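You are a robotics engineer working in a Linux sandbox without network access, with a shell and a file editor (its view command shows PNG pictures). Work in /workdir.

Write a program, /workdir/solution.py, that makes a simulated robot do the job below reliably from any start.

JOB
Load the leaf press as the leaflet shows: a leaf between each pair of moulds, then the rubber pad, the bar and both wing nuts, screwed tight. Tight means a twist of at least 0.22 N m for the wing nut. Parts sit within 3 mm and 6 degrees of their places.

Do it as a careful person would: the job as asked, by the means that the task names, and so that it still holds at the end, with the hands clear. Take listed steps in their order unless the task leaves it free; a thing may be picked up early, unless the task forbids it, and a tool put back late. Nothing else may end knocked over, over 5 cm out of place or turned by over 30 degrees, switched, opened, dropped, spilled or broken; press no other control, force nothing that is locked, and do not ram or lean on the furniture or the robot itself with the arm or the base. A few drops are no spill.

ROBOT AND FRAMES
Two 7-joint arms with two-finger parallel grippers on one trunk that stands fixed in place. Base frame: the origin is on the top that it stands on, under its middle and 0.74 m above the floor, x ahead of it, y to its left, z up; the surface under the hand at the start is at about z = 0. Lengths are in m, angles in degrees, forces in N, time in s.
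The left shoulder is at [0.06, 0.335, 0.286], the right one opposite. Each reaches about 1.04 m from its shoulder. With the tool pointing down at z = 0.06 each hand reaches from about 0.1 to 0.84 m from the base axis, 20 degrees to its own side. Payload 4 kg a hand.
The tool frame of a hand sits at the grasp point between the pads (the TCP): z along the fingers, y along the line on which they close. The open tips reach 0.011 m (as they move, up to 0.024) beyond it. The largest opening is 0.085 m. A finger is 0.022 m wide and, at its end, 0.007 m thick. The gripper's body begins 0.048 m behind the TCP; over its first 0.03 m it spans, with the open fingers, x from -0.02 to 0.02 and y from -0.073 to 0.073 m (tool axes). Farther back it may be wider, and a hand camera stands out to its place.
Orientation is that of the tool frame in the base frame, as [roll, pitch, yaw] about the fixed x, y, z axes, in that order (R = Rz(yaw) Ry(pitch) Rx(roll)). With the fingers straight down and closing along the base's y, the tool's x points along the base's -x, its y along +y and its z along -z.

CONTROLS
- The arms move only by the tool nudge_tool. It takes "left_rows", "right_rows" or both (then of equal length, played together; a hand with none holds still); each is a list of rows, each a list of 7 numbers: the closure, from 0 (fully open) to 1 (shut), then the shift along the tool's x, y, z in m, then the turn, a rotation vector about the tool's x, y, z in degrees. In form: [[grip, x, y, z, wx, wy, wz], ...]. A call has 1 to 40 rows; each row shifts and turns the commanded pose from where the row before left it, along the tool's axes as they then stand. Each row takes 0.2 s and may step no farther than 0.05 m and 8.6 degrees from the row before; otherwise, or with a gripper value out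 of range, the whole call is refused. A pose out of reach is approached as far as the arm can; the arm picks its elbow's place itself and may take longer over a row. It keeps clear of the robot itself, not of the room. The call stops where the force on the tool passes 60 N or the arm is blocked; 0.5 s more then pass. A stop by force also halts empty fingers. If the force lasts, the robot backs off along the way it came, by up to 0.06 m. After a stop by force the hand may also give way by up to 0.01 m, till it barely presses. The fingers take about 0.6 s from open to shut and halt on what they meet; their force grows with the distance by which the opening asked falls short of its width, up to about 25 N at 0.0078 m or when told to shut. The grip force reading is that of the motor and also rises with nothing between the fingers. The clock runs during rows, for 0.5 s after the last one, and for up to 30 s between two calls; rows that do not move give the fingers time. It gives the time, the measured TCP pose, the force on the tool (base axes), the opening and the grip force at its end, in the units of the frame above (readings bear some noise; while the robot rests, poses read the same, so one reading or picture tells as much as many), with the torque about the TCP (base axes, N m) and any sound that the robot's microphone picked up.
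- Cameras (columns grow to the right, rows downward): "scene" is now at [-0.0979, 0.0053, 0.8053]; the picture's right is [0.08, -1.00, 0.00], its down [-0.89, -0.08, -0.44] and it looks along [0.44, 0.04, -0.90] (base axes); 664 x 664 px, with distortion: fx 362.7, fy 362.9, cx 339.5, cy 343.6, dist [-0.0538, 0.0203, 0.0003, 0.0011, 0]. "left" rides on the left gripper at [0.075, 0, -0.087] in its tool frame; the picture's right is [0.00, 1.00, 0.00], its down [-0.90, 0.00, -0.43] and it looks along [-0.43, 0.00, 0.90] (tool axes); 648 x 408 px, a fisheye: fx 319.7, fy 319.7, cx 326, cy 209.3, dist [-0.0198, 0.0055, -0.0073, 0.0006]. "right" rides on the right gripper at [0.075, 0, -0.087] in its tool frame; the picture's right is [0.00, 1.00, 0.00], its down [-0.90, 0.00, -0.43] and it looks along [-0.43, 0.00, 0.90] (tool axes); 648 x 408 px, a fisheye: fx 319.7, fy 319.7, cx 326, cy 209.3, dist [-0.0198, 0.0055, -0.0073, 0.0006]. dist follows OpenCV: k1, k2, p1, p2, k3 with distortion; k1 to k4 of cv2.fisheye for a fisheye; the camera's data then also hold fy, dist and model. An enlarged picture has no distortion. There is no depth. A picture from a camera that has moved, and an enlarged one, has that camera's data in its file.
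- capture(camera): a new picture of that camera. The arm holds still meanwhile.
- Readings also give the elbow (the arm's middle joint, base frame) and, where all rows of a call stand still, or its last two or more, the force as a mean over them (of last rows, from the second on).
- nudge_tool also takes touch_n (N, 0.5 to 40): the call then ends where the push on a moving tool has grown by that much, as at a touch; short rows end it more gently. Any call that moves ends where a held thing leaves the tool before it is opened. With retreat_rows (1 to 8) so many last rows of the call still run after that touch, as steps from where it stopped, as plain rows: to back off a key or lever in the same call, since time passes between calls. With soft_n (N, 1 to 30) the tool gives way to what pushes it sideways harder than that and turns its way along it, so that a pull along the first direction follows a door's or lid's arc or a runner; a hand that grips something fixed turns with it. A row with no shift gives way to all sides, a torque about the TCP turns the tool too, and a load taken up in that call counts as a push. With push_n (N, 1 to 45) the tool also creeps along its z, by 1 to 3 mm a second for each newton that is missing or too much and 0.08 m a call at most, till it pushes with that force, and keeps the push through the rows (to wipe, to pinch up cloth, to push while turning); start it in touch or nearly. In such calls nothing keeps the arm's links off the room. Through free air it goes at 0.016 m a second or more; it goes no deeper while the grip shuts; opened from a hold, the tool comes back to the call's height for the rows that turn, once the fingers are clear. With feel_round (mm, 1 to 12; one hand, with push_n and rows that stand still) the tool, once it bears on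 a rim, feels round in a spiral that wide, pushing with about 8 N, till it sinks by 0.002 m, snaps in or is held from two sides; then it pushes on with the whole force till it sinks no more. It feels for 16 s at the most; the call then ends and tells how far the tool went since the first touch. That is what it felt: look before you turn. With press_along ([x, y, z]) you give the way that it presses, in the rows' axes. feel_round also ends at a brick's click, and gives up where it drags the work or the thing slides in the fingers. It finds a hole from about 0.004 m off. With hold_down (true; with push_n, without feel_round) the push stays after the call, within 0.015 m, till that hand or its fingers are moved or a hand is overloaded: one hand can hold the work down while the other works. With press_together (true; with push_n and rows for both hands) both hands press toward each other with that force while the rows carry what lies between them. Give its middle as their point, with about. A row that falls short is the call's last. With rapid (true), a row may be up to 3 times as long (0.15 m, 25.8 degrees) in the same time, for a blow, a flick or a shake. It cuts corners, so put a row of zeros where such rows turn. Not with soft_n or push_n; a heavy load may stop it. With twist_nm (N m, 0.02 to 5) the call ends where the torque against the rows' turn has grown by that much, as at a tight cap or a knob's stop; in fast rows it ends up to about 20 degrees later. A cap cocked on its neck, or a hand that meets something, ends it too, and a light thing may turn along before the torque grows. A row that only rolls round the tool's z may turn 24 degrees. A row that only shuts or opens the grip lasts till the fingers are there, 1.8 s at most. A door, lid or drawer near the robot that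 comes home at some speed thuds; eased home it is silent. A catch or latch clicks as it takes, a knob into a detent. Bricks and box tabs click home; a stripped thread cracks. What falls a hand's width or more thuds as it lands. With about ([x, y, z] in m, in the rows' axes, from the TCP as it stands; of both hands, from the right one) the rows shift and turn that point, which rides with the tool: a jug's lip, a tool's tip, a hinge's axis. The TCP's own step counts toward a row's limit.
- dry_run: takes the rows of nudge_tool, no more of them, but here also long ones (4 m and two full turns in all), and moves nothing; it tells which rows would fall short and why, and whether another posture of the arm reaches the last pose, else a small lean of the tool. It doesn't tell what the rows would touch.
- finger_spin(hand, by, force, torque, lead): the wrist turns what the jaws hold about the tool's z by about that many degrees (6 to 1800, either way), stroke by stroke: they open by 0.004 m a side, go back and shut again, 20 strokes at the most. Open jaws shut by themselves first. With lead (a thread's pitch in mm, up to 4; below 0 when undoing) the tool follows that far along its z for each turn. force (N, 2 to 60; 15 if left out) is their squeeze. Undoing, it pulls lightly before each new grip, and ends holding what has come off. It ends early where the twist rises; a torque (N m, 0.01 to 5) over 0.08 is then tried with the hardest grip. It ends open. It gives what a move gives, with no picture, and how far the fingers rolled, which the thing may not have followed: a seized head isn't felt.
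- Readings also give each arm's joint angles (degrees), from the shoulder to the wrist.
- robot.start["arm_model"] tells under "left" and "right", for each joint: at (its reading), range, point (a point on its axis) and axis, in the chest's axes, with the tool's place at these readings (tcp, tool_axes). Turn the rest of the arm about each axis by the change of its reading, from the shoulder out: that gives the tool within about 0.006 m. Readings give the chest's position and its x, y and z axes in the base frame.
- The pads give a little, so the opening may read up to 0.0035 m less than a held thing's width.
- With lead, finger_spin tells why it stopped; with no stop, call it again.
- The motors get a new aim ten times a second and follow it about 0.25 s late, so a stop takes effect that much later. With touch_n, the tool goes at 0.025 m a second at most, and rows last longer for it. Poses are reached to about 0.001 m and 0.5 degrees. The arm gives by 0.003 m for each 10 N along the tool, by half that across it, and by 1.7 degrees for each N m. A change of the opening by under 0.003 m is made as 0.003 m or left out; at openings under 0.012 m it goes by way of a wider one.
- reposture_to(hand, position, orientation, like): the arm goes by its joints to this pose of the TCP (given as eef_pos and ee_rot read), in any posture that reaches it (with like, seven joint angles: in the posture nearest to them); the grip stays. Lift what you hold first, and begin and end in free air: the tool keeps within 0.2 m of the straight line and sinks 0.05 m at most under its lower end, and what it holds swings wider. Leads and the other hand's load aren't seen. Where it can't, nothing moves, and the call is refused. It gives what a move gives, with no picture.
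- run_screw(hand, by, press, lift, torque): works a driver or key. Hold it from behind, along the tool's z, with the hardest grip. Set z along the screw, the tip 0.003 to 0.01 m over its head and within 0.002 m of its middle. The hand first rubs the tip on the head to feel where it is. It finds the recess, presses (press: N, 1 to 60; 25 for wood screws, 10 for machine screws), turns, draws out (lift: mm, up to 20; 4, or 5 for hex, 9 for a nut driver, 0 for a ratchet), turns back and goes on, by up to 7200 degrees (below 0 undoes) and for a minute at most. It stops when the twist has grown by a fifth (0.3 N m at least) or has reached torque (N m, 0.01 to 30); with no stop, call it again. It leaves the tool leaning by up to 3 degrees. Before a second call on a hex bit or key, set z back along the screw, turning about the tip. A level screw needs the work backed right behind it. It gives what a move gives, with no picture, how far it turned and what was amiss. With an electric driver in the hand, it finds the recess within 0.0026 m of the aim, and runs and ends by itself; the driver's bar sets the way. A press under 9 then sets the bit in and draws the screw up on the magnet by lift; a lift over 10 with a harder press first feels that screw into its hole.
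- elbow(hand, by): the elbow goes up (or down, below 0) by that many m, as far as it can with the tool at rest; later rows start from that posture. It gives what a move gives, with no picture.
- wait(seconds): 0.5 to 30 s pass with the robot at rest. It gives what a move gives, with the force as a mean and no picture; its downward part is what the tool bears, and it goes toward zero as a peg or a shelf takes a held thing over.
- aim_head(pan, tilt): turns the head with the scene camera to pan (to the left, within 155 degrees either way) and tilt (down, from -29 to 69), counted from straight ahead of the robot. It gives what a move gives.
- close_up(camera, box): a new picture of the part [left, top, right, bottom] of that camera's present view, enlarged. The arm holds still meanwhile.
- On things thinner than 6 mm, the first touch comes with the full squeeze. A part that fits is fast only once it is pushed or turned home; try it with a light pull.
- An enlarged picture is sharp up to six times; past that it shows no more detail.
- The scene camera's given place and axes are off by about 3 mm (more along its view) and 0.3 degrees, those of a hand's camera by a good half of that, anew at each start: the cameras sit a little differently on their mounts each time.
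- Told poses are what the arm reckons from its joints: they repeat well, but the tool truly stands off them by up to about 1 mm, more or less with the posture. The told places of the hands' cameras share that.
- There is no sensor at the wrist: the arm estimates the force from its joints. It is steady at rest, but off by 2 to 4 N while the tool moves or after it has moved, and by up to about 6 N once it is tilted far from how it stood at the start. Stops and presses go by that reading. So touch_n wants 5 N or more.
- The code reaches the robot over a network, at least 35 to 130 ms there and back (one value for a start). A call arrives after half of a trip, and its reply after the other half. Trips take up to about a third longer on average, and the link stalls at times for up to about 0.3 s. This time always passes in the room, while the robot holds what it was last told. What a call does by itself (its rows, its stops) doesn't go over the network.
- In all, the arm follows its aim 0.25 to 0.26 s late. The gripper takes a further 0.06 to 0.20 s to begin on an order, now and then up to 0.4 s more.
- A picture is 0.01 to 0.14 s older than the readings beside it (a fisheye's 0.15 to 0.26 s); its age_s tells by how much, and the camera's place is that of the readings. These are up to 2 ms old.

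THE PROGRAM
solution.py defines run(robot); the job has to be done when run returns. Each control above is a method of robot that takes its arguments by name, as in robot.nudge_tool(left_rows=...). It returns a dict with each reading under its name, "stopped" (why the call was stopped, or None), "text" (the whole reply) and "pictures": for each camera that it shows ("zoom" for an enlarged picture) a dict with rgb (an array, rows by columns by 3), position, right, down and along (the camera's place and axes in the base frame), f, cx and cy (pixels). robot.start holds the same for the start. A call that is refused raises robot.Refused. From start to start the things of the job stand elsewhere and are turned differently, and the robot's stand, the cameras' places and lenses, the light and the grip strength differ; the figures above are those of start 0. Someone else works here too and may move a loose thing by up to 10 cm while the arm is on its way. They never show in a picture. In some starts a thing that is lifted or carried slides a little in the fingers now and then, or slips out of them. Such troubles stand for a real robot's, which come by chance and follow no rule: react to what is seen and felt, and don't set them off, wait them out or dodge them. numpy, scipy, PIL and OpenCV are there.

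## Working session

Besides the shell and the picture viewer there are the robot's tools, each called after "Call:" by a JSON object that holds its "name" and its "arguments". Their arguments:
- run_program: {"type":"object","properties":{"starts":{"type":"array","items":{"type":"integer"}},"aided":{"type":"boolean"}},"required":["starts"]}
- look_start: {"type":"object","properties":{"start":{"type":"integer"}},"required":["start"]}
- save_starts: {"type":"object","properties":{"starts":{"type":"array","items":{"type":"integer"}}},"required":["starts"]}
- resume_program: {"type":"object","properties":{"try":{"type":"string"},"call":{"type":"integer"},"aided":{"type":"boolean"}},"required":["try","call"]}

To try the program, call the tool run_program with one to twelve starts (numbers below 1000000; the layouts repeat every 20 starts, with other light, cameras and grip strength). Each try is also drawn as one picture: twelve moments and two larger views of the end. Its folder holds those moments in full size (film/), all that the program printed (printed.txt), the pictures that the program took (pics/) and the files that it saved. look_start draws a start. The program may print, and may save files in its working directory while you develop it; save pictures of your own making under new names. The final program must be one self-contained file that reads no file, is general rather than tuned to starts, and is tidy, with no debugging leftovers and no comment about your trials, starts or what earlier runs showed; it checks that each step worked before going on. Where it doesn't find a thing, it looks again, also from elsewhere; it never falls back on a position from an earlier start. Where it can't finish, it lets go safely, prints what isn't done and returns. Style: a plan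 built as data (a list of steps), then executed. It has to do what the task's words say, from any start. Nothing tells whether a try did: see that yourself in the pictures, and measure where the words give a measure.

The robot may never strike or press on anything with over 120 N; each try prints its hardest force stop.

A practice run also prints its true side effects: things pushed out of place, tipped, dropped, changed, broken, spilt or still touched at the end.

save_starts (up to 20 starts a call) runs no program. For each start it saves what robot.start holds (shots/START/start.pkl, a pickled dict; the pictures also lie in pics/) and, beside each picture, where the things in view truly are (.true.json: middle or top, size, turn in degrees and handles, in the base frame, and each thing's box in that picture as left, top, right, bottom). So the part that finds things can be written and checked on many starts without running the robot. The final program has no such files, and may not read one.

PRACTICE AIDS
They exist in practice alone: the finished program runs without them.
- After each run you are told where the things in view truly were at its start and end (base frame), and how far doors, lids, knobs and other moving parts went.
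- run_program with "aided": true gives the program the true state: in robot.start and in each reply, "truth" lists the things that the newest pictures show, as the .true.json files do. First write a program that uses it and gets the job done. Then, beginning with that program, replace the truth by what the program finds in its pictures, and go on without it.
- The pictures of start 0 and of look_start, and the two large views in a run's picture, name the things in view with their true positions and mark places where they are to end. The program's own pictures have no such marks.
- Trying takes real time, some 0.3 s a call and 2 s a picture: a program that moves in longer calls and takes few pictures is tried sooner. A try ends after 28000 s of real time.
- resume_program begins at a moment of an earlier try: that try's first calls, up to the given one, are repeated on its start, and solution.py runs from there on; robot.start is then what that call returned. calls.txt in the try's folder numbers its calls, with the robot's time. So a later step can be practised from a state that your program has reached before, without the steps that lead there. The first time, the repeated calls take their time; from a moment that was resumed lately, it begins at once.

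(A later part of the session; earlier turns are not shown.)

```bash
cd /workdir && cat dev/src/i_steps.py dev/src/j_plan.py
```

```text
# ---------------------------------------------------------------- loading the press

def insert(bench, place, free, aim=lambda view: np.eye(4)):
    """Lower the held part into its place, which begins to bind `free` above it, and let go.

    `aim` corrects the place by a view of it. Returns the corrected place.
    """
    hold = bench.hold
    for _ in range(3):
        target = aim(present(bench, place, free + 0.04)) @ place
        goal = hold.tool_for(target)
        if hold.arm.move(raised(goal, free + 4 * MM), pace=5 * MM, touch_n=10):
            bench.lost = hold.part
            raise Trouble(f"the {hold.kind.name} did not get down to its place")
        hold.arm.steer(raised(goal, free + 3 * MM))
        if lower(hold.arm, goal):
            hold.check()
            let_go(bench)
            return target
        hold.arm.rise(0.03)
    bench.lost = hold.part
    raise Trouble(f"the {hold.kind.name} does not go into its place")


def seated(kind, place, view):
    """The frame of a part if a view shows it sitting in its place, else None."""
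    freedom, farthest = (FREE[[0, 1, 2, 3, 5]], 6 * MM) if kind in (PAD, BAR) else (FREE, 2.6 * MM)
    frame, support = best_fit(kind.shape, around(place, 1.5 * MM, 4 * MM), [view], freedom)
    error = inverse(place) @ frame
    corner = moved(error, np.c_[rectangle(kind.length, kind.width), np.zeros(4)])[:, 2].max()
    note("  placed", fmt(error), "corner %.1f" % (corner / MM), "%.2f" % support)
    sits = gap_between(place, frame) < farthest and abs(yaw_of(error)) < 5
    flat = -4 * MM < corner < (2.7 if kind is LOWER else 4.5) * MM
    return frame if support > 0.55 and sits and flat else None


def confirm(bench, kind, place, view):
    """Check by eye that a part sits in its place, looking again if in doubt, and record it."""
    frame = seated(kind, place, view)
    if frame is None:
        frame = seated(kind, place, bench.look_over(Part(kind, place)))
    if frame is None:
        bench.lost = Part(kind, place)
        raise Trouble(f"the {kind.name} does not sit in its place")
    return bench.record(kind, pose(*frame[:2, 3], place[2, 3], yaw_of(frame)))


def aim_at(mould):
    """A function that tells from a view how far a lower mould stands from where it is expected."""
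    def aim(view):
        frame, support = fit(LOWER.shape, mould.frame, [view], FLAT, 2.5 * MM)
        note("  mould", fmt(inverse(mould.frame) @ frame), "%.2f" % support)
        return frame @ inverse(mould.frame) if support > 0.6 else np.eye(4)
    return aim


def seat_lower_mould(bench, seat):
    hold, place = fetch(bench, bench.search(LOWER), either_way(bench.press @ pose(y=seat, z=PLATE_TOP)))
    insert(bench, place, 4 * MM)
    return confirm(bench, LOWER, place, hold.arm.look(place[:3, 3], 0.075))


def leaf_on(mould, view):
    """The frames of a mould's pocket and of the leaf that lies on the mould, or None for that."""
    pocket = raised(aim_at(mould)(view) @ mould.frame, LOWER.height - POCKET_DEPTH)
    found = [frame for _, frame in find_parts(LEAF, view, pocket, 0.035, rest=0.0)]
    frame, support = best_fit(LEAF.shape, found + around(pocket, 3 * MM), [view.greens()], FLAT)
    note("  leaf", fmt(inverse(pocket) @ frame), "%.2f" % support)
    return pocket, frame if support > 0.55 else None


def centre_leaf(bench, mould, view):
    """See how the leaf lies on a mould and bring it into the pocket; returns its frame.

    A side that rests on the rim is swept in by its edge. Otherwise the finger tips drag the
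    leaf along, aiming past the middle because the arm lags under friction.
    """
    for attempt in range(5):
        pocket, frame = leaf_on(mould, view)
        if frame is None:
            raise Trouble("the leaf is not on its mould")
        along, across = (inverse(pocket) @ frame)[:2, 3]
        turn = wrapped(yaw_of(frame) - yaw_of(pocket), 180)
        if abs(across) > (1.9 if attempt else 1.3) * MM:
            start, end = (pocket @ pose(y=np.sign(across) * (LEAF.width / 2 + FINGER_END + off), z=POCKET_DEPTH)
                          for off in (min(abs(across), 4.2 * MM) + 0.5 * MM, -3 * MM))
            stroke(bench, mould, start, end, (0, 45, -45))
        elif abs(along) > 1.8 * MM or abs(turn) > 4:
            start = pose(*frame[:3, 3], yaw=yaw_of(pocket) + turn) @ pose(z=LEAF.height)
            stroke(bench, mould, start, pocket @ pose(-along / 2, 0, LEAF.height))
        else:
            mould.unchecked = False
            return frame
        view = bench.look_at(mould.middle, 0.18, 0.06)
    raise Trouble("the leaf does not stay in its pocket")


def lay_leaf(bench, seat):
    """The fingers reach under the leaf, so it is let go just over the mould.

    Next to a stud the hand rolls away from it, and aims uphill of the pocket.
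    """
    mould = bench.placed_at(LOWER, bench.press @ pose(y=seat))
    if mould.unchecked:
        view = bench.look_at(mould.middle, 0.18, 0.06)
        if leaf_on(mould, view)[1] is not None:
            return bench.record(LEAF, centre_leaf(bench, mould, view))
    places = [(frame @ pose(y=roll * 0.1 * MM, z=(18.5 + 0.28 * abs(roll)) * MM, roll=roll), abs(roll) / 10)
              for frame, _ in either_way(mould.frame) for roll in (0, 4, -4, 7, -7)]
    hold, place = fetch(bench, bench.search(LEAF), places)
    mould.unchecked = True
    arm, correction = hold.arm, aim_at(mould)(present(bench, place, 0.04))
    goal = hold.tool_for(correction @ place)
    arm.move(raised(goal, 0.006), pace=0.015)
    if not arm.move(goal, pace=1.5 * MM, touch_n=6):
        arm.steer(goal)
    note("  lowered", (arm.tool - goal)[:3, 3] / MM, arm.reading("ft_force"))
    hold.check()
    let_go(bench)
    return bench.record(LEAF, centre_leaf(bench, mould, arm.look(mould.middle, 0.06)))


def cap_with_upper_mould(bench, seat):
    mould = bench.placed_at(LOWER, bench.press @ pose(y=seat))
    if mould.unchecked:
        centre_leaf(bench, mould, bench.look_at(mould.middle, 0.18, 0.06))
    hold, place = fetch(bench, bench.search(UPPER), either_way(raised(mould.frame, LOWER.height)))
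    place = insert(bench, place, 8 * MM, aim_at(mould))
    return confirm(bench, UPPER, place, hold.arm.look(place[:3, 3], 0.075))


def watch_stud(bench, helper):
    """Post the free hand beside the stud on its side; returns the stud's top as that hand sees it."""
    stud = bench.press @ pose(y=helper.outward * STUD_Y[0], z=STUD_TOP)
    bench.travel(helper, helper.viewpoint(moved(stud, [0.1, 0, 0.17]), 0, 90 * helper.outward, 15), alone=False)
    view = helper.look(stud[:3, 3], 0.07, bench.hold.part.solids)
    seen, support = best_fit(STUD, [stud @ pose(y=y * MM) for y in (0, 1.5, -1.5)], [view], FREE[[1]])
    note("  stud", (seen - stud)[:3, 3] / MM, "%.2f" % support)
    return seen if support > 0.55 else stud


def line_up(hold, helper, stud):
    """See how a strip sits in the fingers. Only the other hand can see where it ends."""
    hold.arm.settle()
    hold.measure(hold.arm.look())
    frame = by_holes(hold.kind, hold.part.frame, helper.look(stud[:3, 3], 0.07))
    if frame is None:
        raise Trouble(f"the hole in the {hold.kind.name} is not to be seen")
    hold.frame = inverse(hold.arm.tool) @ frame


def wiggle_on(hold, over, radius):
    """Circle the held strip on the tops of the studs; tells whether both holes have gone over them."""
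    arm, start = hold.arm, hold.tool_for(over)
    arm.steer(raised(start, 4 * MM), span=STUD_Y[0])
    shares = np.linspace(0.25, 1, 24)
    spiral = np.tile(circle(radius, corners=6), (4, 1)) * shares[:, None]
    arm.move(*[pose(*shift, -6 * MM * share) @ start for shift, share in zip(spiral, shares)], pace=4 * MM, touch_n=15)
    note("  wiggled", bool(arm.link.readings["stopped"]), (arm.tool - start)[:3, 3] / MM, arm.reading("ft_force"))
    arm.move(raised(start, -12 * MM), pace=2 * MM, touch_n=12)
    arm.settle()
    hold.measure(arm.look())
    note("  ends", (moved(hold.part.frame, [[y, 0, 0] for y in STUD_Y])[:, 2] - STUD_TOP) / MM, arm.reading("ft_force"))
    return moved(hold.part.frame, [[y, 0, 0] for y in STUD_Y])[:, 2].max() < STUD_TOP - 5 * MM


def thread_strip(bench, kind, height):
    """Lay the pad or the bar over both studs. If it is not on the table, it may lie on the press already."""
    seat = bench.press @ pose(z=height, yaw=90)
    if not bench.parts(kind):
        view = bench.look_over(Part(kind, seat))
        bench.gather(kind, [(view, raised(bench.press, height))])
        if bench.parts(kind) and seated(kind, seat, view) is not None:
            bench.loose.remove(bench.parts(kind)[0])
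            return bench.record(kind, seat)
    hold, place = fetch(bench, bench.search(kind), either_way(seat))
    arm, helper = hold.arm, bench.other(hold.arm)
    over = raised(place, STUD_TOP - height)
    bench.travel(arm, raised(hold.tool_for(over), 0.03))
    stud = watch_stud(bench, helper)
    over = pose(*(stud @ pose(y=-helper.outward * STUD_Y[0]) - over)[:2, 3]) @ over
    for radius in np.array([2, 2.7, 3.4, 4]) * MM:
        arm.move(raised(hold.tool_for(over), 0.01), pace=5 * MM)
        line_up(hold, helper, stud)
        if wiggle_on(hold, over, radius):
            goal = raised(arm.tool, height - hold.part.frame[2, 3])
            if any(lower(arm, goal, force) for force in (14, 18, 24)):
                break
            hold.measure(arm.look())
    else:
        raise Trouble(f"the {kind.name} does not go down over both studs")
    let_go(bench)
    return confirm(bench, kind, place, arm.look())


# ---------------------------------------------------------------- the wing nuts

def stand_up(bench, nut):
    """Set a fallen nut down upright, or so nearly that it rights itself."""
    if nut.rocked and tip_onto_wings(bench, nut).rocked:
        raise Trouble("the wing nut does not lie evenly")
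    spots = bench.free_spots(nut)
    places = [place for tilt in (0, 15, 28) for place in turned_every_way(spots, NUT.resting(tilt), tilt / 20)]
    nut = inspect(bench, put_down(bench, fetch(bench, [nut], places)[1]))
    if nut.fallen:
        raise Trouble("the wing nut does not stay standing")
    return nut


def set_nut(bench, stud):
    place = bench.press @ pose(y=stud, z=THREAD_START)
    nut = inspect(bench, min(bench.search(NUT), key=lambda part: part.fallen))
    if gap_between(nut.frame, place) < 3 * MM and not nut.fallen:
        bench.loose.remove(nut)
        return bench.record(NUT, pose(*nut.frame[:2, 3], THREAD_START, yaw_of(nut.frame)))
    if nut.fallen:
        nut = stand_up(bench, nut)
    _, place = fetch(bench, [nut], turned_every_way([place], np.eye(4)))
    return bench.record(NUT, insert(bench, place, STUD_TOP - THREAD_START))


class Winder:
    """A hand that turns a nut on its stud by half turns, taking a fresh grip for each."""
    OPEN, SHUT = 0.05, 0.005
    TIGHT = 0.5  # N m: over twice the twist asked for, as the reading is noisy
    CAUGHT = THREAD_START - 2.5 * MM  # a nut that is seen lower than this is on the thread
    PRIED = HUB_WIDTH + 3 * MM  # about that twist also forces the shut fingers this far apart

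    def __init__(self, bench, stud):
        self.bench, self.idle_torques = bench, []
        self.nut = bench.placed_at(NUT, bench.press @ pose(y=stud))
        self.axis = bench.press @ pose(y=stud, z=NUT_SEAT + 5.5 * MM + tip_reach(HUB_WIDTH)) @ DOWN
        self.arm = arm = min(bench.arms, key=lambda arm: crossing(arm, self.axis[:3, 3])
                             + strain(arm, self.at(0, arm), bench.obstacles(but=self.nut), self.OPEN))
        arm.closure = 1 - self.OPEN / WIDEST
        bench.travel(arm, raised(self.at(self.twist), 0.045))
        self.sight()
        self.axis[:2, 3] = self.nut.frame[:2, 3]
        arm.steer(raised(self.at(self.twist), 0.03))
        arm.move(self.at(self.twist), pace=0.004, touch_n=10)
        if arm.tool[2, 3] - self.axis[2, 3] > 2.5 * MM:
            raise Trouble("the fingers met something on the way to the wing nut")

    def at(self, twist, arm=None):
        reach = (arm or self.arm).reach
        return reach.tool([*reach.stance(self.axis)[:5], twist])

    @property
    def twist(self):
        """The wrist's twist at which the fingers meet the flats of the hub."""
        return wrapped(self.arm.reach.stance(self.nut.frame @ pose(yaw=HUB_TURN) @ DOWN)[5] + 45, 180) - 45

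    def sight(self):
        """See how high the nut stands on its stud and which way its wings point."""
        view, known = self.arm.look(self.nut.middle, 0.04), self.nut.frame
        starts = [pose(*self.axis[:2, 3], height, yaw_of(known) + yaw)
                  for height in (known[2, 3], *np.linspace(NUT_SEAT, THREAD_START, 3))
                  for yaw in sorted(range(-84, 96, 12), key=abs)]
        frame, support = fit(NUT.shape, best_fit(NUT.shape, starts, [view])[0], [view], stiffness=0.002)
        note("  nut on stud", fmt(frame), fmt(inverse(self.nut.frame) @ frame), "%.2f" % support)
        if support < 0.55 or gap_between(frame, self.axis) > 3 * MM:
            self.bench.placed.remove(self.nut)
            self.bench.lost = self.nut
            raise Trouble("the wing nut is not on its stud")
        self.nut.frame = frame
        if frame[2, 3] > self.CAUGHT:
            frame[2, 3] = THREAD_START

    def grip(self):
        """Go back with open fingers and take hold of the hub; returns how far the wrist can turn."""
        arm, twist = self.arm, self.twist
        arm.set_opening(self.OPEN)
        if arm.play(arm.roll(twist - arm.reach.stance(arm.tool)[5])):
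            raise Trouble("the fingers caught on the wing nut")
        arm.steer(self.at(twist))
        self.idle_torques.append(arm.reading("torque")[2])
        arm.set_opening(self.SHUT)
        if not HUB_WIDTH - 3 * MM < arm.opening < HUB_WIDTH + 9 * MM:
            raise Trouble("the fingers do not close on the nut's hub")
        return 90 - twist

    def turn(self, angle, pace=12, **options):
        """Turn clockwise, following the thread down; tells whether the nut resists hard."""
        arm, before = self.arm, self.arm.reach.stance(self.arm.tool)[5]
        stopped = arm.play(arm.roll(angle, pace, THREAD_PITCH * angle / 360), **options)
        turned = arm.reach.stance(arm.tool)[5] - before
        note("  turned %.0f" % turned, bool(stopped), fmt(arm.tool), arm.reading("ft_force"), "%.2f" % (arm.reading("torque")[2] - np.median(self.idle_torques)), arm.opening)
        height = max(self.nut.frame[2, 3] - THREAD_PITCH * turned / 360, NUT_SEAT)
        self.nut.frame = pose(*self.axis[:2, 3], height, yaw_of(arm.tool @ DOWN) - HUB_TURN)
        return bool(stopped) or self.loaded

    @property
    def loaded(self):
        twist = self.arm.reading("torque")[2] - np.median(self.idle_torques)
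        return twist > self.TIGHT or self.arm.opening > self.PRIED

    def withstands(self):
        """Lean on the nut a degree or so at a time; tells whether it bears the twist at rest."""
        for _ in range(8):
            if self.loaded:
                self.arm.settle()
                if self.loaded:
                    return True
            self.turn(1.3)
        return False

    def leave(self):
        self.arm.set_opening(self.OPEN)
        self.arm.rise(0.045)
        self.sight()


def run_nut_down(bench, stud):
    """Catch the thread and run the nut down to just over the bar, so that the bar stays level."""
    winder = Winder(bench, stud)
    while winder.nut.frame[2, 3] > NUT_SEAT + 2 * MM:
        catching = winder.nut.frame[2, 3] > THREAD_START - THREAD_PITCH
        if winder.turn(winder.grip(), twist_nm=winder.TIGHT, **({"push_n": 5} if catching else {})):
            break
    winder.leave()
    if winder.nut.frame[2, 3] > winder.CAUGHT:
        raise Trouble("the wing nut does not run on the thread")
    return winder.nut


def tighten_nut(bench, stud):
    """Turn until the nut withstands the twist, and again from a fresh grip."""
    winder, proofs = Winder(bench, stud), 0
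    for _ in range(20):
        angle = winder.grip() - 20
        count = int(angle / 40) + 1
        resists = any(winder.turn(angle / count, 8, twist_nm=winder.TIGHT) for _ in range(count))
        proofs = proofs + 1 if resists and winder.withstands() else 0
        if proofs == 2:
            break
    else:
        raise Trouble("the wing nut does not come tight")
    winder.leave()
    if winder.nut.frame[2, 3] > NUT_SEAT + 3.5 * MM:
        raise Trouble("the wing nut has stuck above the bar")
    return winder.nut
# ---------------------------------------------------------------- the plan

@dataclass(frozen=True)
class Step:
    """Its action returns the part that it has put in place, if any."""
    name: str
    action: object
    arguments: tuple = ()


SEATS = list(enumerate(SEAT_Y, 1))
STUD_SIDES = list(zip(("left", "right"), STUD_Y))
PLAN = [
    Step("look over the bench", Bench.get_ready),
    *[Step(f"seat lower mould {n}", seat_lower_mould, (y,)) for n, y in SEATS],
    *[Step(f"lay leaf {n}", lay_leaf, (y,)) for n, y in SEATS],
    *[Step(f"put on upper mould {n}", cap_with_upper_mould, (y,)) for n, y in SEATS],
    Step("put on the rubber pad", thread_strip, (PAD, PAD_SEAT)),
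    Step("put on the bar", thread_strip, (BAR, BAR_SEAT)),
    *[Step(f"{verb} the {side} wing nut", action, (y,)) for side, y in STUD_SIDES
      for verb, action in (("put on", set_nut), ("run down", run_nut_down))],
    *[Step(f"tighten the {side} wing nut", tighten_nut, (y,)) for side, y in STUD_SIDES],
    Step("make sure that the left wing nut is still tight", tighten_nut, STUD_Y[:1]),
]
ATTEMPTS = 6


def pending(bench, results):
    """The steps that are not done, or whose part has since left its place."""
    return [step for step in PLAN if step not in results or results[step] not in (None, *bench.placed)]


def execute(bench, results, failures):
    """Work through the plan, taking stock anew after any trouble."""
    attempts, troubled = Counter(), False
    while steps := pending(bench, results):
        step = steps[0]
        if attempts[step] == ATTEMPTS:
            break
        try:
            if troubled:
                recover(bench)
            else:
                note(step.name)
                results[step] = step.action(bench, *step.arguments)
                save(bench)  #dbg
            troubled = False
        except failures as trouble:
            print(f"{step.name}: {trouble}")
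            attempts[step] += 1
            troubled = True


def run(robot):
    bench, results, failures = Bench(robot), {}, (Trouble, robot.Refused)
    execute(bench, results, failures)
    for _ in range(3):
        try:
            clear_hands(bench)
            break
        except failures as trouble:
            print(f"clearing the hands: {trouble}")
    undone = [step.name for step in pending(bench, results)]
    print("Not done: " + "; ".join(undone) if undone else "The press is loaded and both wing nuts are tight.")
```

```bash
cd /workdir && cat dev/src/g_bench.py dev/src/h_handling.py
```

```text
# ---------------------------------------------------------------- knowing the bench

NEAREST = 0.14  # closer to the robot than this, the cameras see mostly the robot itself


class Bench:
    """The robot at its bench: what lies where, and how to move and look round it."""

    def __init__(self, robot):
        self.link = Link(robot)
        self.arms = [Arm(self.link, side) for side in ("left", "right")]
        self.press = self.leaflet = self.hold = self.lost = None
        self.loose, self.placed, self.misses = [], [], []

    def parts(self, kind):
        return [part for part in self.loose if part.kind is kind]

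    def missing(self, kind):
        return kind.count - sum(part.kind is kind for part in self.placed)

    def record(self, kind, frame):
        self.placed.append(Part(kind, frame))
        return self.placed[-1]

    def placed_at(self, kind, frame):
        return min((part for part in self.placed if part.kind is kind),
                   key=lambda part: gap_between(part.frame, frame))

    def things(self, but=None):
        """All solids that stand on the table."""
        fixed = [(self.press, solid) for solid in PRESS_SOLIDS + ROOM_SOLIDS] + [(self.leaflet, LEAFLET_SOLID)]
        return fixed + [solid for part in self.loose + self.placed if part is not but for solid in part.solids]

    def obstacles(self, but=None):
        return Obstacles(self.things(but) + [(np.eye(4), solid) for solid in (TABLE_TOP, *ROBOT_SOLIDS)])

    def has_room_for(self, part, others=()):
        """Whether a part could lie there and not be inside the press, its load or these others."""
        solids = [(self.press, solid) for solid in PRESS_SOLIDS]
        solids += [solid for other in (*self.placed, *others) for solid in other.solids]
        core = np.array([[1, 0, 1.6], [-1, 0, 1.6], [0, 1, 1.6], [0, -1, 1.6]]) * part.kind.size / 4 * MM
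        return Obstacles(solids).gaps([part.frame], np.c_[core, np.zeros(4)]).min() > -1.5 * MM

    def free_spots(self, part, count=2):
        """Clear places on the table, handy for the arms and near a part."""
        others, balls = Obstacles(self.things(but=part)), np.array([[0, 0, 0.003, part.kind.length / 2]])
        spots = [pose(x, side * y) for x in np.arange(0.3, 0.52, 0.03) for y in np.arange(0.18, 0.48, 0.03)
                 for side in (1, -1)]
        spots.sort(key=lambda spot: gap_between(spot, part.frame) + 2 * abs(spot[0, 3] - 0.38)
                   + 5 * max(0.0, 0.06 - others.gaps([spot], balls).min()))
        return spots[:count]

    def other(self, arm):
        return self.arms[arm is self.arms[0]]

    # Moving

    def travel(self, arm, goal, alone=True):
        """Take a hand, with what it holds, to a pose in free air."""
        if alone:
            self.park(self.other(arm))
        if not self.follow_route(arm, goal) or arm.contorted:
            note("  unwinding", arm.reading("joint angles"))
            arm.unwind()
            if not self.follow_route(arm, goal):
                raise Trouble(f"the {arm.side} hand fell short")

    def follow_route(self, arm, goal):
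        """Tells whether the hand got to its goal."""
        balls = hand_balls(round(max(arm.opening, WIDEST * (1 - arm.closure)), 3))
        if self.hold and self.hold.arm is arm:
            balls = np.vstack([balls, part_balls(self.hold.kind, self.hold.frame)])
        if arm.move(*route(arm.reach, arm.tool, goal, self.obstacles(), balls)):
            note("  stopped:", self.link.readings["stopped"])
            raise Trouble(f"the {arm.side} hand was stopped on its way")
        arm.settle()
        return np.linalg.norm(arm.tool[:3, 3] - goal[:3, 3]) < 0.01

    def park(self, arm):
        if np.linalg.norm(arm.tool[:3, 3] - arm.parking[:3, 3]) > 0.02:
            self.travel(arm, arm.parking, alone=False)
            if abs(arm.reading("joint angles")[2]) > 10:
                arm.reposture(arm.parking)
        if arm.closure:
            arm.set_opening(WIDEST)
            arm.settle()

    # Looking

    def look_at(self, point, distance, radius=None, unlike=None):
        """A view of a point from the hand that gets there most easily, if asked from another side."""
        obstacles = self.obstacles()
        options = [(arm, arm.viewpoint(point, distance, yaw, lean))
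                   for arm in self.arms for lean in (10, -10) for yaw in range(0, 360, 30)]
        costs = [crossing(arm, point) + strain(arm, tool, obstacles, WIDEST) for arm, tool in options]
        if unlike:
            costs += 100 * np.array([gap_between(tool @ arm.mount, unlike.frame) < 0.6 * distance
                                     for arm, tool in options])
        if min(costs) == np.inf:
            raise Trouble("no hand can get there to look")
        arm, tool = options[np.argmin(costs)]
        arm.closure = 0.0
        self.travel(arm, tool)
        return arm.look(point, radius) if radius else arm.look()

    def look_over(self, part):
        return self.look_at(part.middle, 0.15 + part.kind.length / 2, 0.03 + part.kind.length / 2)

    def get_ready(self):
        """Calibrate the hands' cameras, measure the press and find the parts."""
        for arm in self.arms:
            arm.reposture(arm.parking)
            if not arm.calibrate():
                arm.reposture(arm.parking @ pose(yaw=40))
                if not arm.calibrate():
                    raise Trouble(f"the {arm.side} camera does not make out the fingers")
        for pan, tilt in ((0, 62), (25, 55), (-25, 55)):
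            self.link.call("aim_head", pan=pan, tilt=tilt)
            scene = View(self.link.picture("scene"))
            self.press = find_press(scene)
            self.leaflet = None if self.press is None else find_leaflet(scene, self.press)
            if self.leaflet is not None:
                break
        else:
            raise Trouble("the press and its leaflet are not to be seen")
        arm, views = self.arms[0], []
        for y in (0.095, -0.095):
            point = moved(self.press, [0, y, PLATE_TOP])
            self.travel(arm, arm.viewpoint(point, 0.21, 180 - 40 * np.sign(y)))
            views.append(arm.look(point, 0.085))
        for reach in (12 * MM, 6 * MM):
            self.press, _ = fit(PRESS_SHAPE, self.press, views, FLAT, reach, stiffness=0.001)
        self.press, support = best_fit(PRESS_SHAPE, around(self.press, 1.5 * MM, 4 * MM), views, FLAT)
        note("  press", fmt(self.press), "%.2f" % support)
        if support < 0.5:
            raise Trouble("the press could not be measured")
        self.survey()

    def survey(self):
        """Find all loose parts anew, with the arms out of the way."""
        for arm in self.arms:
            self.park(arm)
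        scene = View(self.link.picture("scene"))
        leaflet = find_leaflet(scene, self.press)
        self.leaflet = self.leaflet if leaflet is None else leaflet
        screen = scene.hidden_by = [(self.leaflet, LEAFLET_SOLID)]

        def enlarge(point, radius):
            box = box_round(scene.picture, scene.project(point), radius / np.linalg.norm(point - scene.eye))
            return View(self.link.picture("scene", box), hidden_by=screen)

        sides = [(arm, self.press @ pose(y=arm.outward * 0.28)) for arm in self.arms]
        zooms = [(enlarge(zone[:3, 3], 0.35), zone) for _, zone in sides]
        looks = [(arm.look(hidden_by=screen), zone) for arm, zone in sides]
        self.loose = []
        for kind in (LOWER, UPPER, LEAF, RACK, PAD, BAR):
            self.gather(kind, [(scene, self.press)] if kind in (PAD, BAR) else zooms + looks)
        self.gather_nuts(zooms, enlarge)
        for kind in (LOWER, UPPER, LEAF, RACK, PAD, BAR, NUT): note("  " + kind.name, *[fmt(p.frame) for p in self.parts(kind)]) if self.missing(kind) else 0  #dbg

    def short_of(self, kind):
        return len(self.parts(kind)) < self.missing(kind)

    def credible(self, kind, hits, least):
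        """The best of these (score, frame), leaving out where there is no room or a closer look found nothing."""
        hits = [(score - 0.15 * sum(miss.kind is kind and gap_between(miss.frame, frame) < 0.02
                                    for miss in self.misses), frame)
                for score, frame in hits if self.has_room_for(Part(kind, frame))]
        return [frame for score, frame in distinct(kind, hits) if score > least]

    def keep(self, kind, hits):
        """Add the likeliest of these (score, frame) to the loose parts, as far as any are missing."""
        known = [part for part in self.placed + self.loose if part.kind is kind]
        hits = [hit for hit in hits if all(gap_between(part.frame, hit[1]) > 0.03 for part in known)]
        self.loose += [Part(kind, frame) for frame in self.credible(kind, hits, 0.4)[:kind.count - len(known)]]

    def gather(self, kind, sightings):
        if self.missing(kind):
            self.keep(kind, [hit for view, zone in sightings for hit in find_parts(kind, view, zone, (0.3, 0.34))])

    def gather_nuts(self, sightings, enlarge):
        known = self.things() + [(arm.tool, solid) for arm in self.arms for solid in hand_solids(arm.opening)]
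        found = [(score, place) for view, zone in sightings for score, place in specks(view, zone, (0.3, 0.34), known)
                 if place[0] > NEAREST]
        for _, place in sorted(found, key=lambda speck: -speck[0])[:8]:
            if self.short_of(NUT):
                frame, support = find_nut(enlarge(place, 0.06), place)
                note("  speck", place / MM, fmt(frame), "%.2f" % support)
                self.keep(NUT, [(support, frame)] if support > 0.62 else [])

    def hunt(self, lost):
        """Look from two sides where a mould or a nut was lost, and farther out until none is missing."""
        kind = lost.kind
        for spot in around(pose(*lost.middle[:2], 0.02), 0.11):
            with suppress(Trouble):
                first = self.look_at(spot[:3, 3], 0.24, 0.12)
                views = first, self.look_at(spot[:3, 3], 0.24, 0.12, unlike=first)
                others = [part for part in self.loose if part.kind is not kind]
                hits = [(support, frame) for support, frame in find_strays(kind, views, spot[:3, 3])
                        if self.has_room_for(Part(kind, frame), others)]
                for s, f in distinct(kind, hits): note("  hunted", fmt(f), "floor %.1f" % (Part(kind, f).floor / MM), "%.2f" % s)  #dbg
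                for frame in self.credible(kind, hits, 0.6):
                    same = [part for part in self.parts(kind) if gap_between(part.frame, frame) < 0.7 * kind.width]
                    if same or self.short_of(kind):
                        self.loose = [as_found(kind, frame)] + [part for part in self.loose if part not in same]
            if not self.short_of(kind):
                break

    def search(self, kind):
        """The loose parts of a kind; if none is known, the hands look round the table for one."""
        lookouts = [pose(x, side * y) for y in (0.2, 0.42, 0.0) for x in (0.22, 0.44) for side in (1, -1)][:-1]
        for zone in lookouts:
            if self.parts(kind):
                break
            with suppress(Trouble):
                view = self.look_at(zone[:3, 3], 0.34)
                view.hidden_by.append((self.leaflet, LEAFLET_SOLID))
                if kind is NUT:
                    self.gather_nuts([(view, zone)], lambda point, radius: self.look_at(point, 0.2, radius))
                else:
                    self.gather(kind, [(view, zone)])
        if not self.parts(kind):
            raise Trouble(f"no {kind.name} is to be found")
        return self.parts(kind)
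# ---------------------------------------------------------------- taking and putting down

@dataclass(eq=False)
class Hold:
    """A part in a hand. Its frame is in the tool's axes; `origin` is where it was taken from."""
    arm: Arm
    kind: Kind
    frame: np.ndarray
    grip: Grip
    origin: np.ndarray

    @property
    def part(self):
        return Part(self.kind, self.arm.tool @ self.frame)

    @property
    def firm(self):
        return self.arm.opening > 0.55 * self.grip.width and self.arm.reading("grip_force") > 8

    @property
    def shape(self):
        """The rubber pad gives in the grip, all along its length."""
        if self.kind is PAD:
            return Shape([block(PAD.size[0], self.arm.opening / MM, PAD.size[2])], floor=PAD.size[2] - 1)
        return self.kind.shape

    def tool_for(self, place):
        return place @ inverse(self.frame)

    def check(self):
        if not self.firm or abs(self.arm.opening - self.grip.width) > 4.5 * MM:
            note("  opening", self.arm.opening, self.arm.reading("grip_force"))
            raise Trouble(f"the {self.kind.name} is not held as it should be")

    def slides(self):
        """Where the part may have slid to in the fingers, the likeliest first."""
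        pivot = self.arm.tool @ pose(z=tip_reach(self.grip.width) - 5 * MM)
        steps = np.array([0, 3, -3, 6, -6, 10, -10]) * MM
        slides = sorted(itertools.product(steps, repeat=3), key=np.linalg.norm)[:98]
        return [pivot @ pose(x=x, z=z, pitch=np.degrees(2 * dip / self.kind.length)) @ inverse(pivot) @ self.part.frame
                for x, z, dip in slides]

    def measure(self, view):
        """See how the part sits in the fingers now."""
        self.check()
        swivel = np.vstack([LEVEL, [0, 0, 0, *self.arm.tool[:3, 1]]])
        frame, support = best_fit(self.shape, self.slides(), [view], swivel, 2.5 * MM)
        level, level_support = fit(self.shape, self.part.frame, [view], LEVEL, 2.5 * MM)
        note("  in hand", fmt(inverse(self.part.frame) @ frame), turn_between(self.part.frame, frame), "%.2f" % support, fmt(inverse(self.part.frame) @ level), "%.2f" % level_support)
        if support < 0.5:
            raise Trouble(f"the {self.kind.name} cannot be made out in the fingers")
        self.frame = inverse(self.arm.tool) @ (level if level_support > support - 0.03 else frame)


def choose(bench, parts, places):
    """The cheapest way to bring one of the parts to one of the places, or None."""
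    transfers = [best_transfer(bench.arms, part, places, bench.obstacles(but=part)) for part in parts]
    return min(filter(None, transfers), key=lambda transfer: transfer.cost, default=None)


SPREADS = (3 * MM, 7 * MM, 13 * MM)


def sight(bench, part, view, spreads):
    """Correct a loose part's frame by a view from close by."""
    starts = around(part.frame, *spreads)
    if spreads:
        starts[:0] = [fit(part.shape, part.frame, [view], FLAT, reach * MM, 0.002)[0] for reach in (10, 20)]
    frame, support = best_fit(part.shape, starts, [view], FLAT, 3 * MM)
    note("  sighted", fmt(inverse(part.frame) @ frame), "%.2f" % support)
    if support < 0.6:
        bench.misses.append(part)
        raise Trouble(f"the {part.kind.name} is no longer where it was")
    slid = by_holes(part.kind, frame, view) if spreads and part.kind in (PAD, BAR) else None
    part.frame = frame if slid is None else slid
    if spreads and not part.astray and right_way_up(part.kind, frame, [view]) is not frame:
        bench.lost = part
        raise Trouble(f"the {part.kind.name} lies upside down")


def inspect(bench, part):
    """Look at a loose part from close by, to see how it lies."""
    view = bench.look_over(part)
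    if part.kind is NUT:
        part.frame = find_nut(view, part.middle, part.floor if part.astray else 0.0)[0]
    sight(bench, part, view, () if part.kind is NUT else SPREADS)
    return part


def take(bench, transfer):
    """Pick a part up, looking on the way that it is still there."""
    arm, part, grip = transfer.arm, transfer.part, transfer.grip
    note(" ", arm.side, "grip %.0f lean %.0f cost %.1f" % (grip.width / MM, tilt_of(transfer.pick @ DOWN), transfer.cost), fmt(part.frame))
    small = part.kind.length < 0.1

    def look():
        return arm.look(part.middle, part.kind.length / 2 + 0.03) if small else arm.look()

    arm.closure = 1 - grip.opening / WIDEST
    bench.travel(arm, raised(transfer.pick, 0.06 if small else 0.12))
    sight(bench, part, look(), SPREADS)
    across = transfer.pick[:3, 1]
    arm.steer(pose(*0.025 * unit([0, 0, 1] - across[2] * across)) @ transfer.pick)
    arm.move(transfer.pick, pace=0.004, touch_n=8)
    if arm.tool[2, 3] - transfer.pick[2, 3] > 2.5 * MM:
        raise Trouble(f"the fingers met something on the way to the {part.kind.name}")
    arm.settle()
    if not part.astray:
        sight(bench, part, look(), ())
    if gap_between(arm.tool, transfer.pick) > 3 * MM:
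        raise Trouble(f"the {part.kind.name} has been moved")
    arm.set_opening(grip.width - 0.012)
    hold = bench.hold = Hold(arm, part.kind, inverse(arm.tool) @ part.frame, grip, part.frame)
    hold.frame[1, 3] = inverse(grip.tool)[1, 3]
    bench.loose.remove(part)
    hold.check()
    arm.rise(0.035)
    hold.check()
    return hold


def let_go(bench):
    hold, bench.hold = bench.hold, None
    hold.arm.set_opening(hold.arm.opening + hold.grip.leeway)
    hold.arm.rise(0.06)


def put_down(bench, place):
    """Set the held part on the table, by touch."""
    hold = bench.hold
    goal = hold.tool_for(place)
    bench.travel(hold.arm, raised(goal, 0.035))
    hold.arm.steer(raised(goal, 0.02))
    hold.arm.move(raised(goal, 0 if hold.kind is LEAF else -3 * MM), pace=2 * MM, touch_n=7)
    note("  put down", (hold.arm.tool - goal)[:3, 3] / MM)
    part = Part(hold.kind, place)
    let_go(bench)
    bench.loose.append(part)
    return part


def touch_down(bench, part, spots, opening, depth, leans=(0,)):
    """Set the finger tips down at the first of the spots on a part; they are to reach the others, too."""
    obstacles = bench.obstacles(but=part)
    arm, touch, cost = min(
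        ((arm, touch, crossing(arm, part.middle) + abs(lean) / 20
          + sum(strain(arm, raised(spot @ touch, 4 * MM), obstacles, opening) for spot in spots))
         for arm in bench.arms for lean in leans for touch, _ in either_way(slanted(lean, opening, 0.0))),
        key=lambda option: option[2])
    if cost == np.inf:
        raise Trouble(f"no finger can get at the {part.kind.name}")
    arm.closure = 1 - opening / WIDEST
    bench.travel(arm, raised(spots[0] @ touch, 0.04))
    arm.steer(raised(spots[0] @ touch, 7 * MM))
    arm.move(raised(spots[0] @ touch, -depth), pace=MM, touch_n=6)
    return arm


def stroke(bench, part, start, end, leans=(0,)):
    """Slide the shut finger tips over a part from one spot to another, with a light push."""
    arm = touch_down(bench, part, [start, end], 0.0, 4 * MM, leans)
    arm.press_down(5, arm.still(3) + arm.rows_through([end @ inverse(start) @ arm.tool], 1.5 * MM) + arm.still(2))
    for height in (0.005, 0.055):
        arm.rise(height)


def tip_onto_wings(bench, nut):
    """Press both wings of a rocked nut down, as a grip on uneven wings would roll it over."""
    spot = beyond_wings(nut, 28 * MM)
    arm = touch_down(bench, nut, [raised(spot, 14 * MM)], 25 * MM, 8.5 * MM)
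    note("  tipped", fmt(arm.tool), arm.reading("ft_force"))
    arm.rise(0.04)
    return inspect(bench, nut)


def turned_every_way(spots, attitude, cost=0.0):
    return [(spot @ pose(yaw=yaw) @ attitude, cost) for spot in spots for yaw in range(0, 360, 30)]


def either_way(frame):
    return [(frame @ pose(yaw=flip), 0.0) for flip in (0, 180)]


def handier(bench, part, places):
    """A transfer that lays a part down where it can be taken to one of the places with ease."""
    obstacles = bench.obstacles(but=part)
    attitude = pose(yaw=-yaw_of(part.frame)) @ pose(*-part.frame[:2, 3]) @ part.frame
    onward = [best_transfer(bench.arms, Part(part.kind, spot), places, obstacles)
              for spot, _ in turned_every_way(bench.free_spots(part, 1), attitude)]
    return choose(bench, [part], [(leg.part.frame, leg.cost) for leg in onward if leg and leg.cost < AWKWARD])


def fetch(bench, parts, places):
    """Pick up one of the parts; returns the hold and that of the places which suits the grip.

    If no grip serves well at both ends, a part is first laid down again more handily.
    """
    transfer = choose(bench, parts, places)
    if not transfer or transfer.cost > AWKWARD:
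        shift = next(filter(None, (handier(bench, part, places) for part in parts)), None)
        if shift and (not transfer or shift.cost < transfer.cost):
            take(bench, shift)
            transfer = choose(bench, [inspect(bench, put_down(bench, shift.place))], places)
    if not transfer:
        raise Trouble(f"no {parts[0].kind.name} lies where it can be gripped")
    return take(bench, transfer), transfer.place


def present(bench, place, height):
    """Bring the held part over a place and measure it there; returns the view."""
    hold = bench.hold
    bench.travel(hold.arm, raised(hold.tool_for(place), height))
    view = hold.arm.look(raised(place, 0.6 * height)[:3, 3], hold.kind.length / 2 + 0.04)
    hold.measure(view)
    view.hidden_by += hold.part.solids
    return view


def lower(arm, goal, force=10):
    """Go down to a pose by touch, feeling for the way in if need be; tells whether it is reached."""
    arm.move(raised(goal, -3 * MM), pace=1.5 * MM, touch_n=force - 1)
    note("  lowered", bool(arm.link.readings["stopped"]), (arm.tool - goal)[:3, 3] / MM, arm.reading("ft_force"))
    if arm.tool[2, 3] - goal[2, 3] > 1.6 * MM:
        arm.press_down(force, arm.still(2), feel_round=4)
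        note("  felt", arm.link.readings["stopped"], (arm.tool - goal)[:3, 3] / MM, arm.reading("ft_force"))
    return arm.tool[2, 3] - goal[2, 3] <= 2.2 * MM


def clear_hands(bench):
    """Put back anything that is still held, and park both hands."""
    if bench.hold and not bench.hold.firm:
        bench.lost, bench.hold = bench.hold.part, None
    hold = bench.hold
    for arm in bench.arms:
        if not (hold and hold.arm is arm):
            arm.set_opening(min(arm.opening + 4 * MM, WIDEST))
        arm.rise(max(0.16 - arm.tool[2, 3], 0.0))
    if hold:
        put_down(bench, hold.origin)
    if bench.leaflet is not None:
        for arm in bench.arms:
            bench.park(arm)


def righting(bench, mould):
    """A transfer that lays a stray mould face up, or else so that further ones can; or None."""
    kind, obstacles, spots = mould.kind, bench.obstacles(but=mould), bench.free_spots(mould)
    places = turned_every_way(spots, np.eye(4))
    for roll in (90, 165 if kind is LOWER else 180):
        if transfer := choose(bench, [mould], places):
            return transfer
        onward = [best_transfer(bench.arms, Part(kind, spot, astray=True), places, obstacles)
                  for spot, _ in turned_every_way(spots, kind.resting(roll))]
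        places = [(frame, leg.cost) for leg in onward if leg for frame, _ in either_way(leg.part.frame)]
    return choose(bench, [mould], places)


def retrieve(bench):
    """Find the part that was lost. A mould that lies astray is laid on the table, face up."""
    kind = bench.lost.kind
    if abs(moved(inverse(bench.press), bench.lost.middle)[1]) < 0.19:
        for part in bench.placed:
            part.unchecked = True
    for _ in range(5):
        bench.hunt(bench.lost)
        strays = [part for part in bench.parts(kind) if part.astray]
        if kind is NUT or not strays:
            return
        transfer = righting(bench, strays[0])
        if not transfer:
            raise Trouble(f"the stray {kind.name} lies where it cannot be gripped")
        take(bench, transfer)
        bench.lost = put_down(bench, transfer.place)
        bench.lost.astray = bench.lost.fallen
    raise Trouble(f"the {kind.name} does not stay face up")


def recover(bench):
    """After trouble: free the hands, take stock anew and fetch back what was lost."""
    clear_hands(bench)
    if bench.leaflet is not None:
        bench.survey()
        if bench.lost and bench.lost.kind in (LOWER, UPPER, NUT) and bench.missing(bench.lost.kind):
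            retrieve(bench)
```

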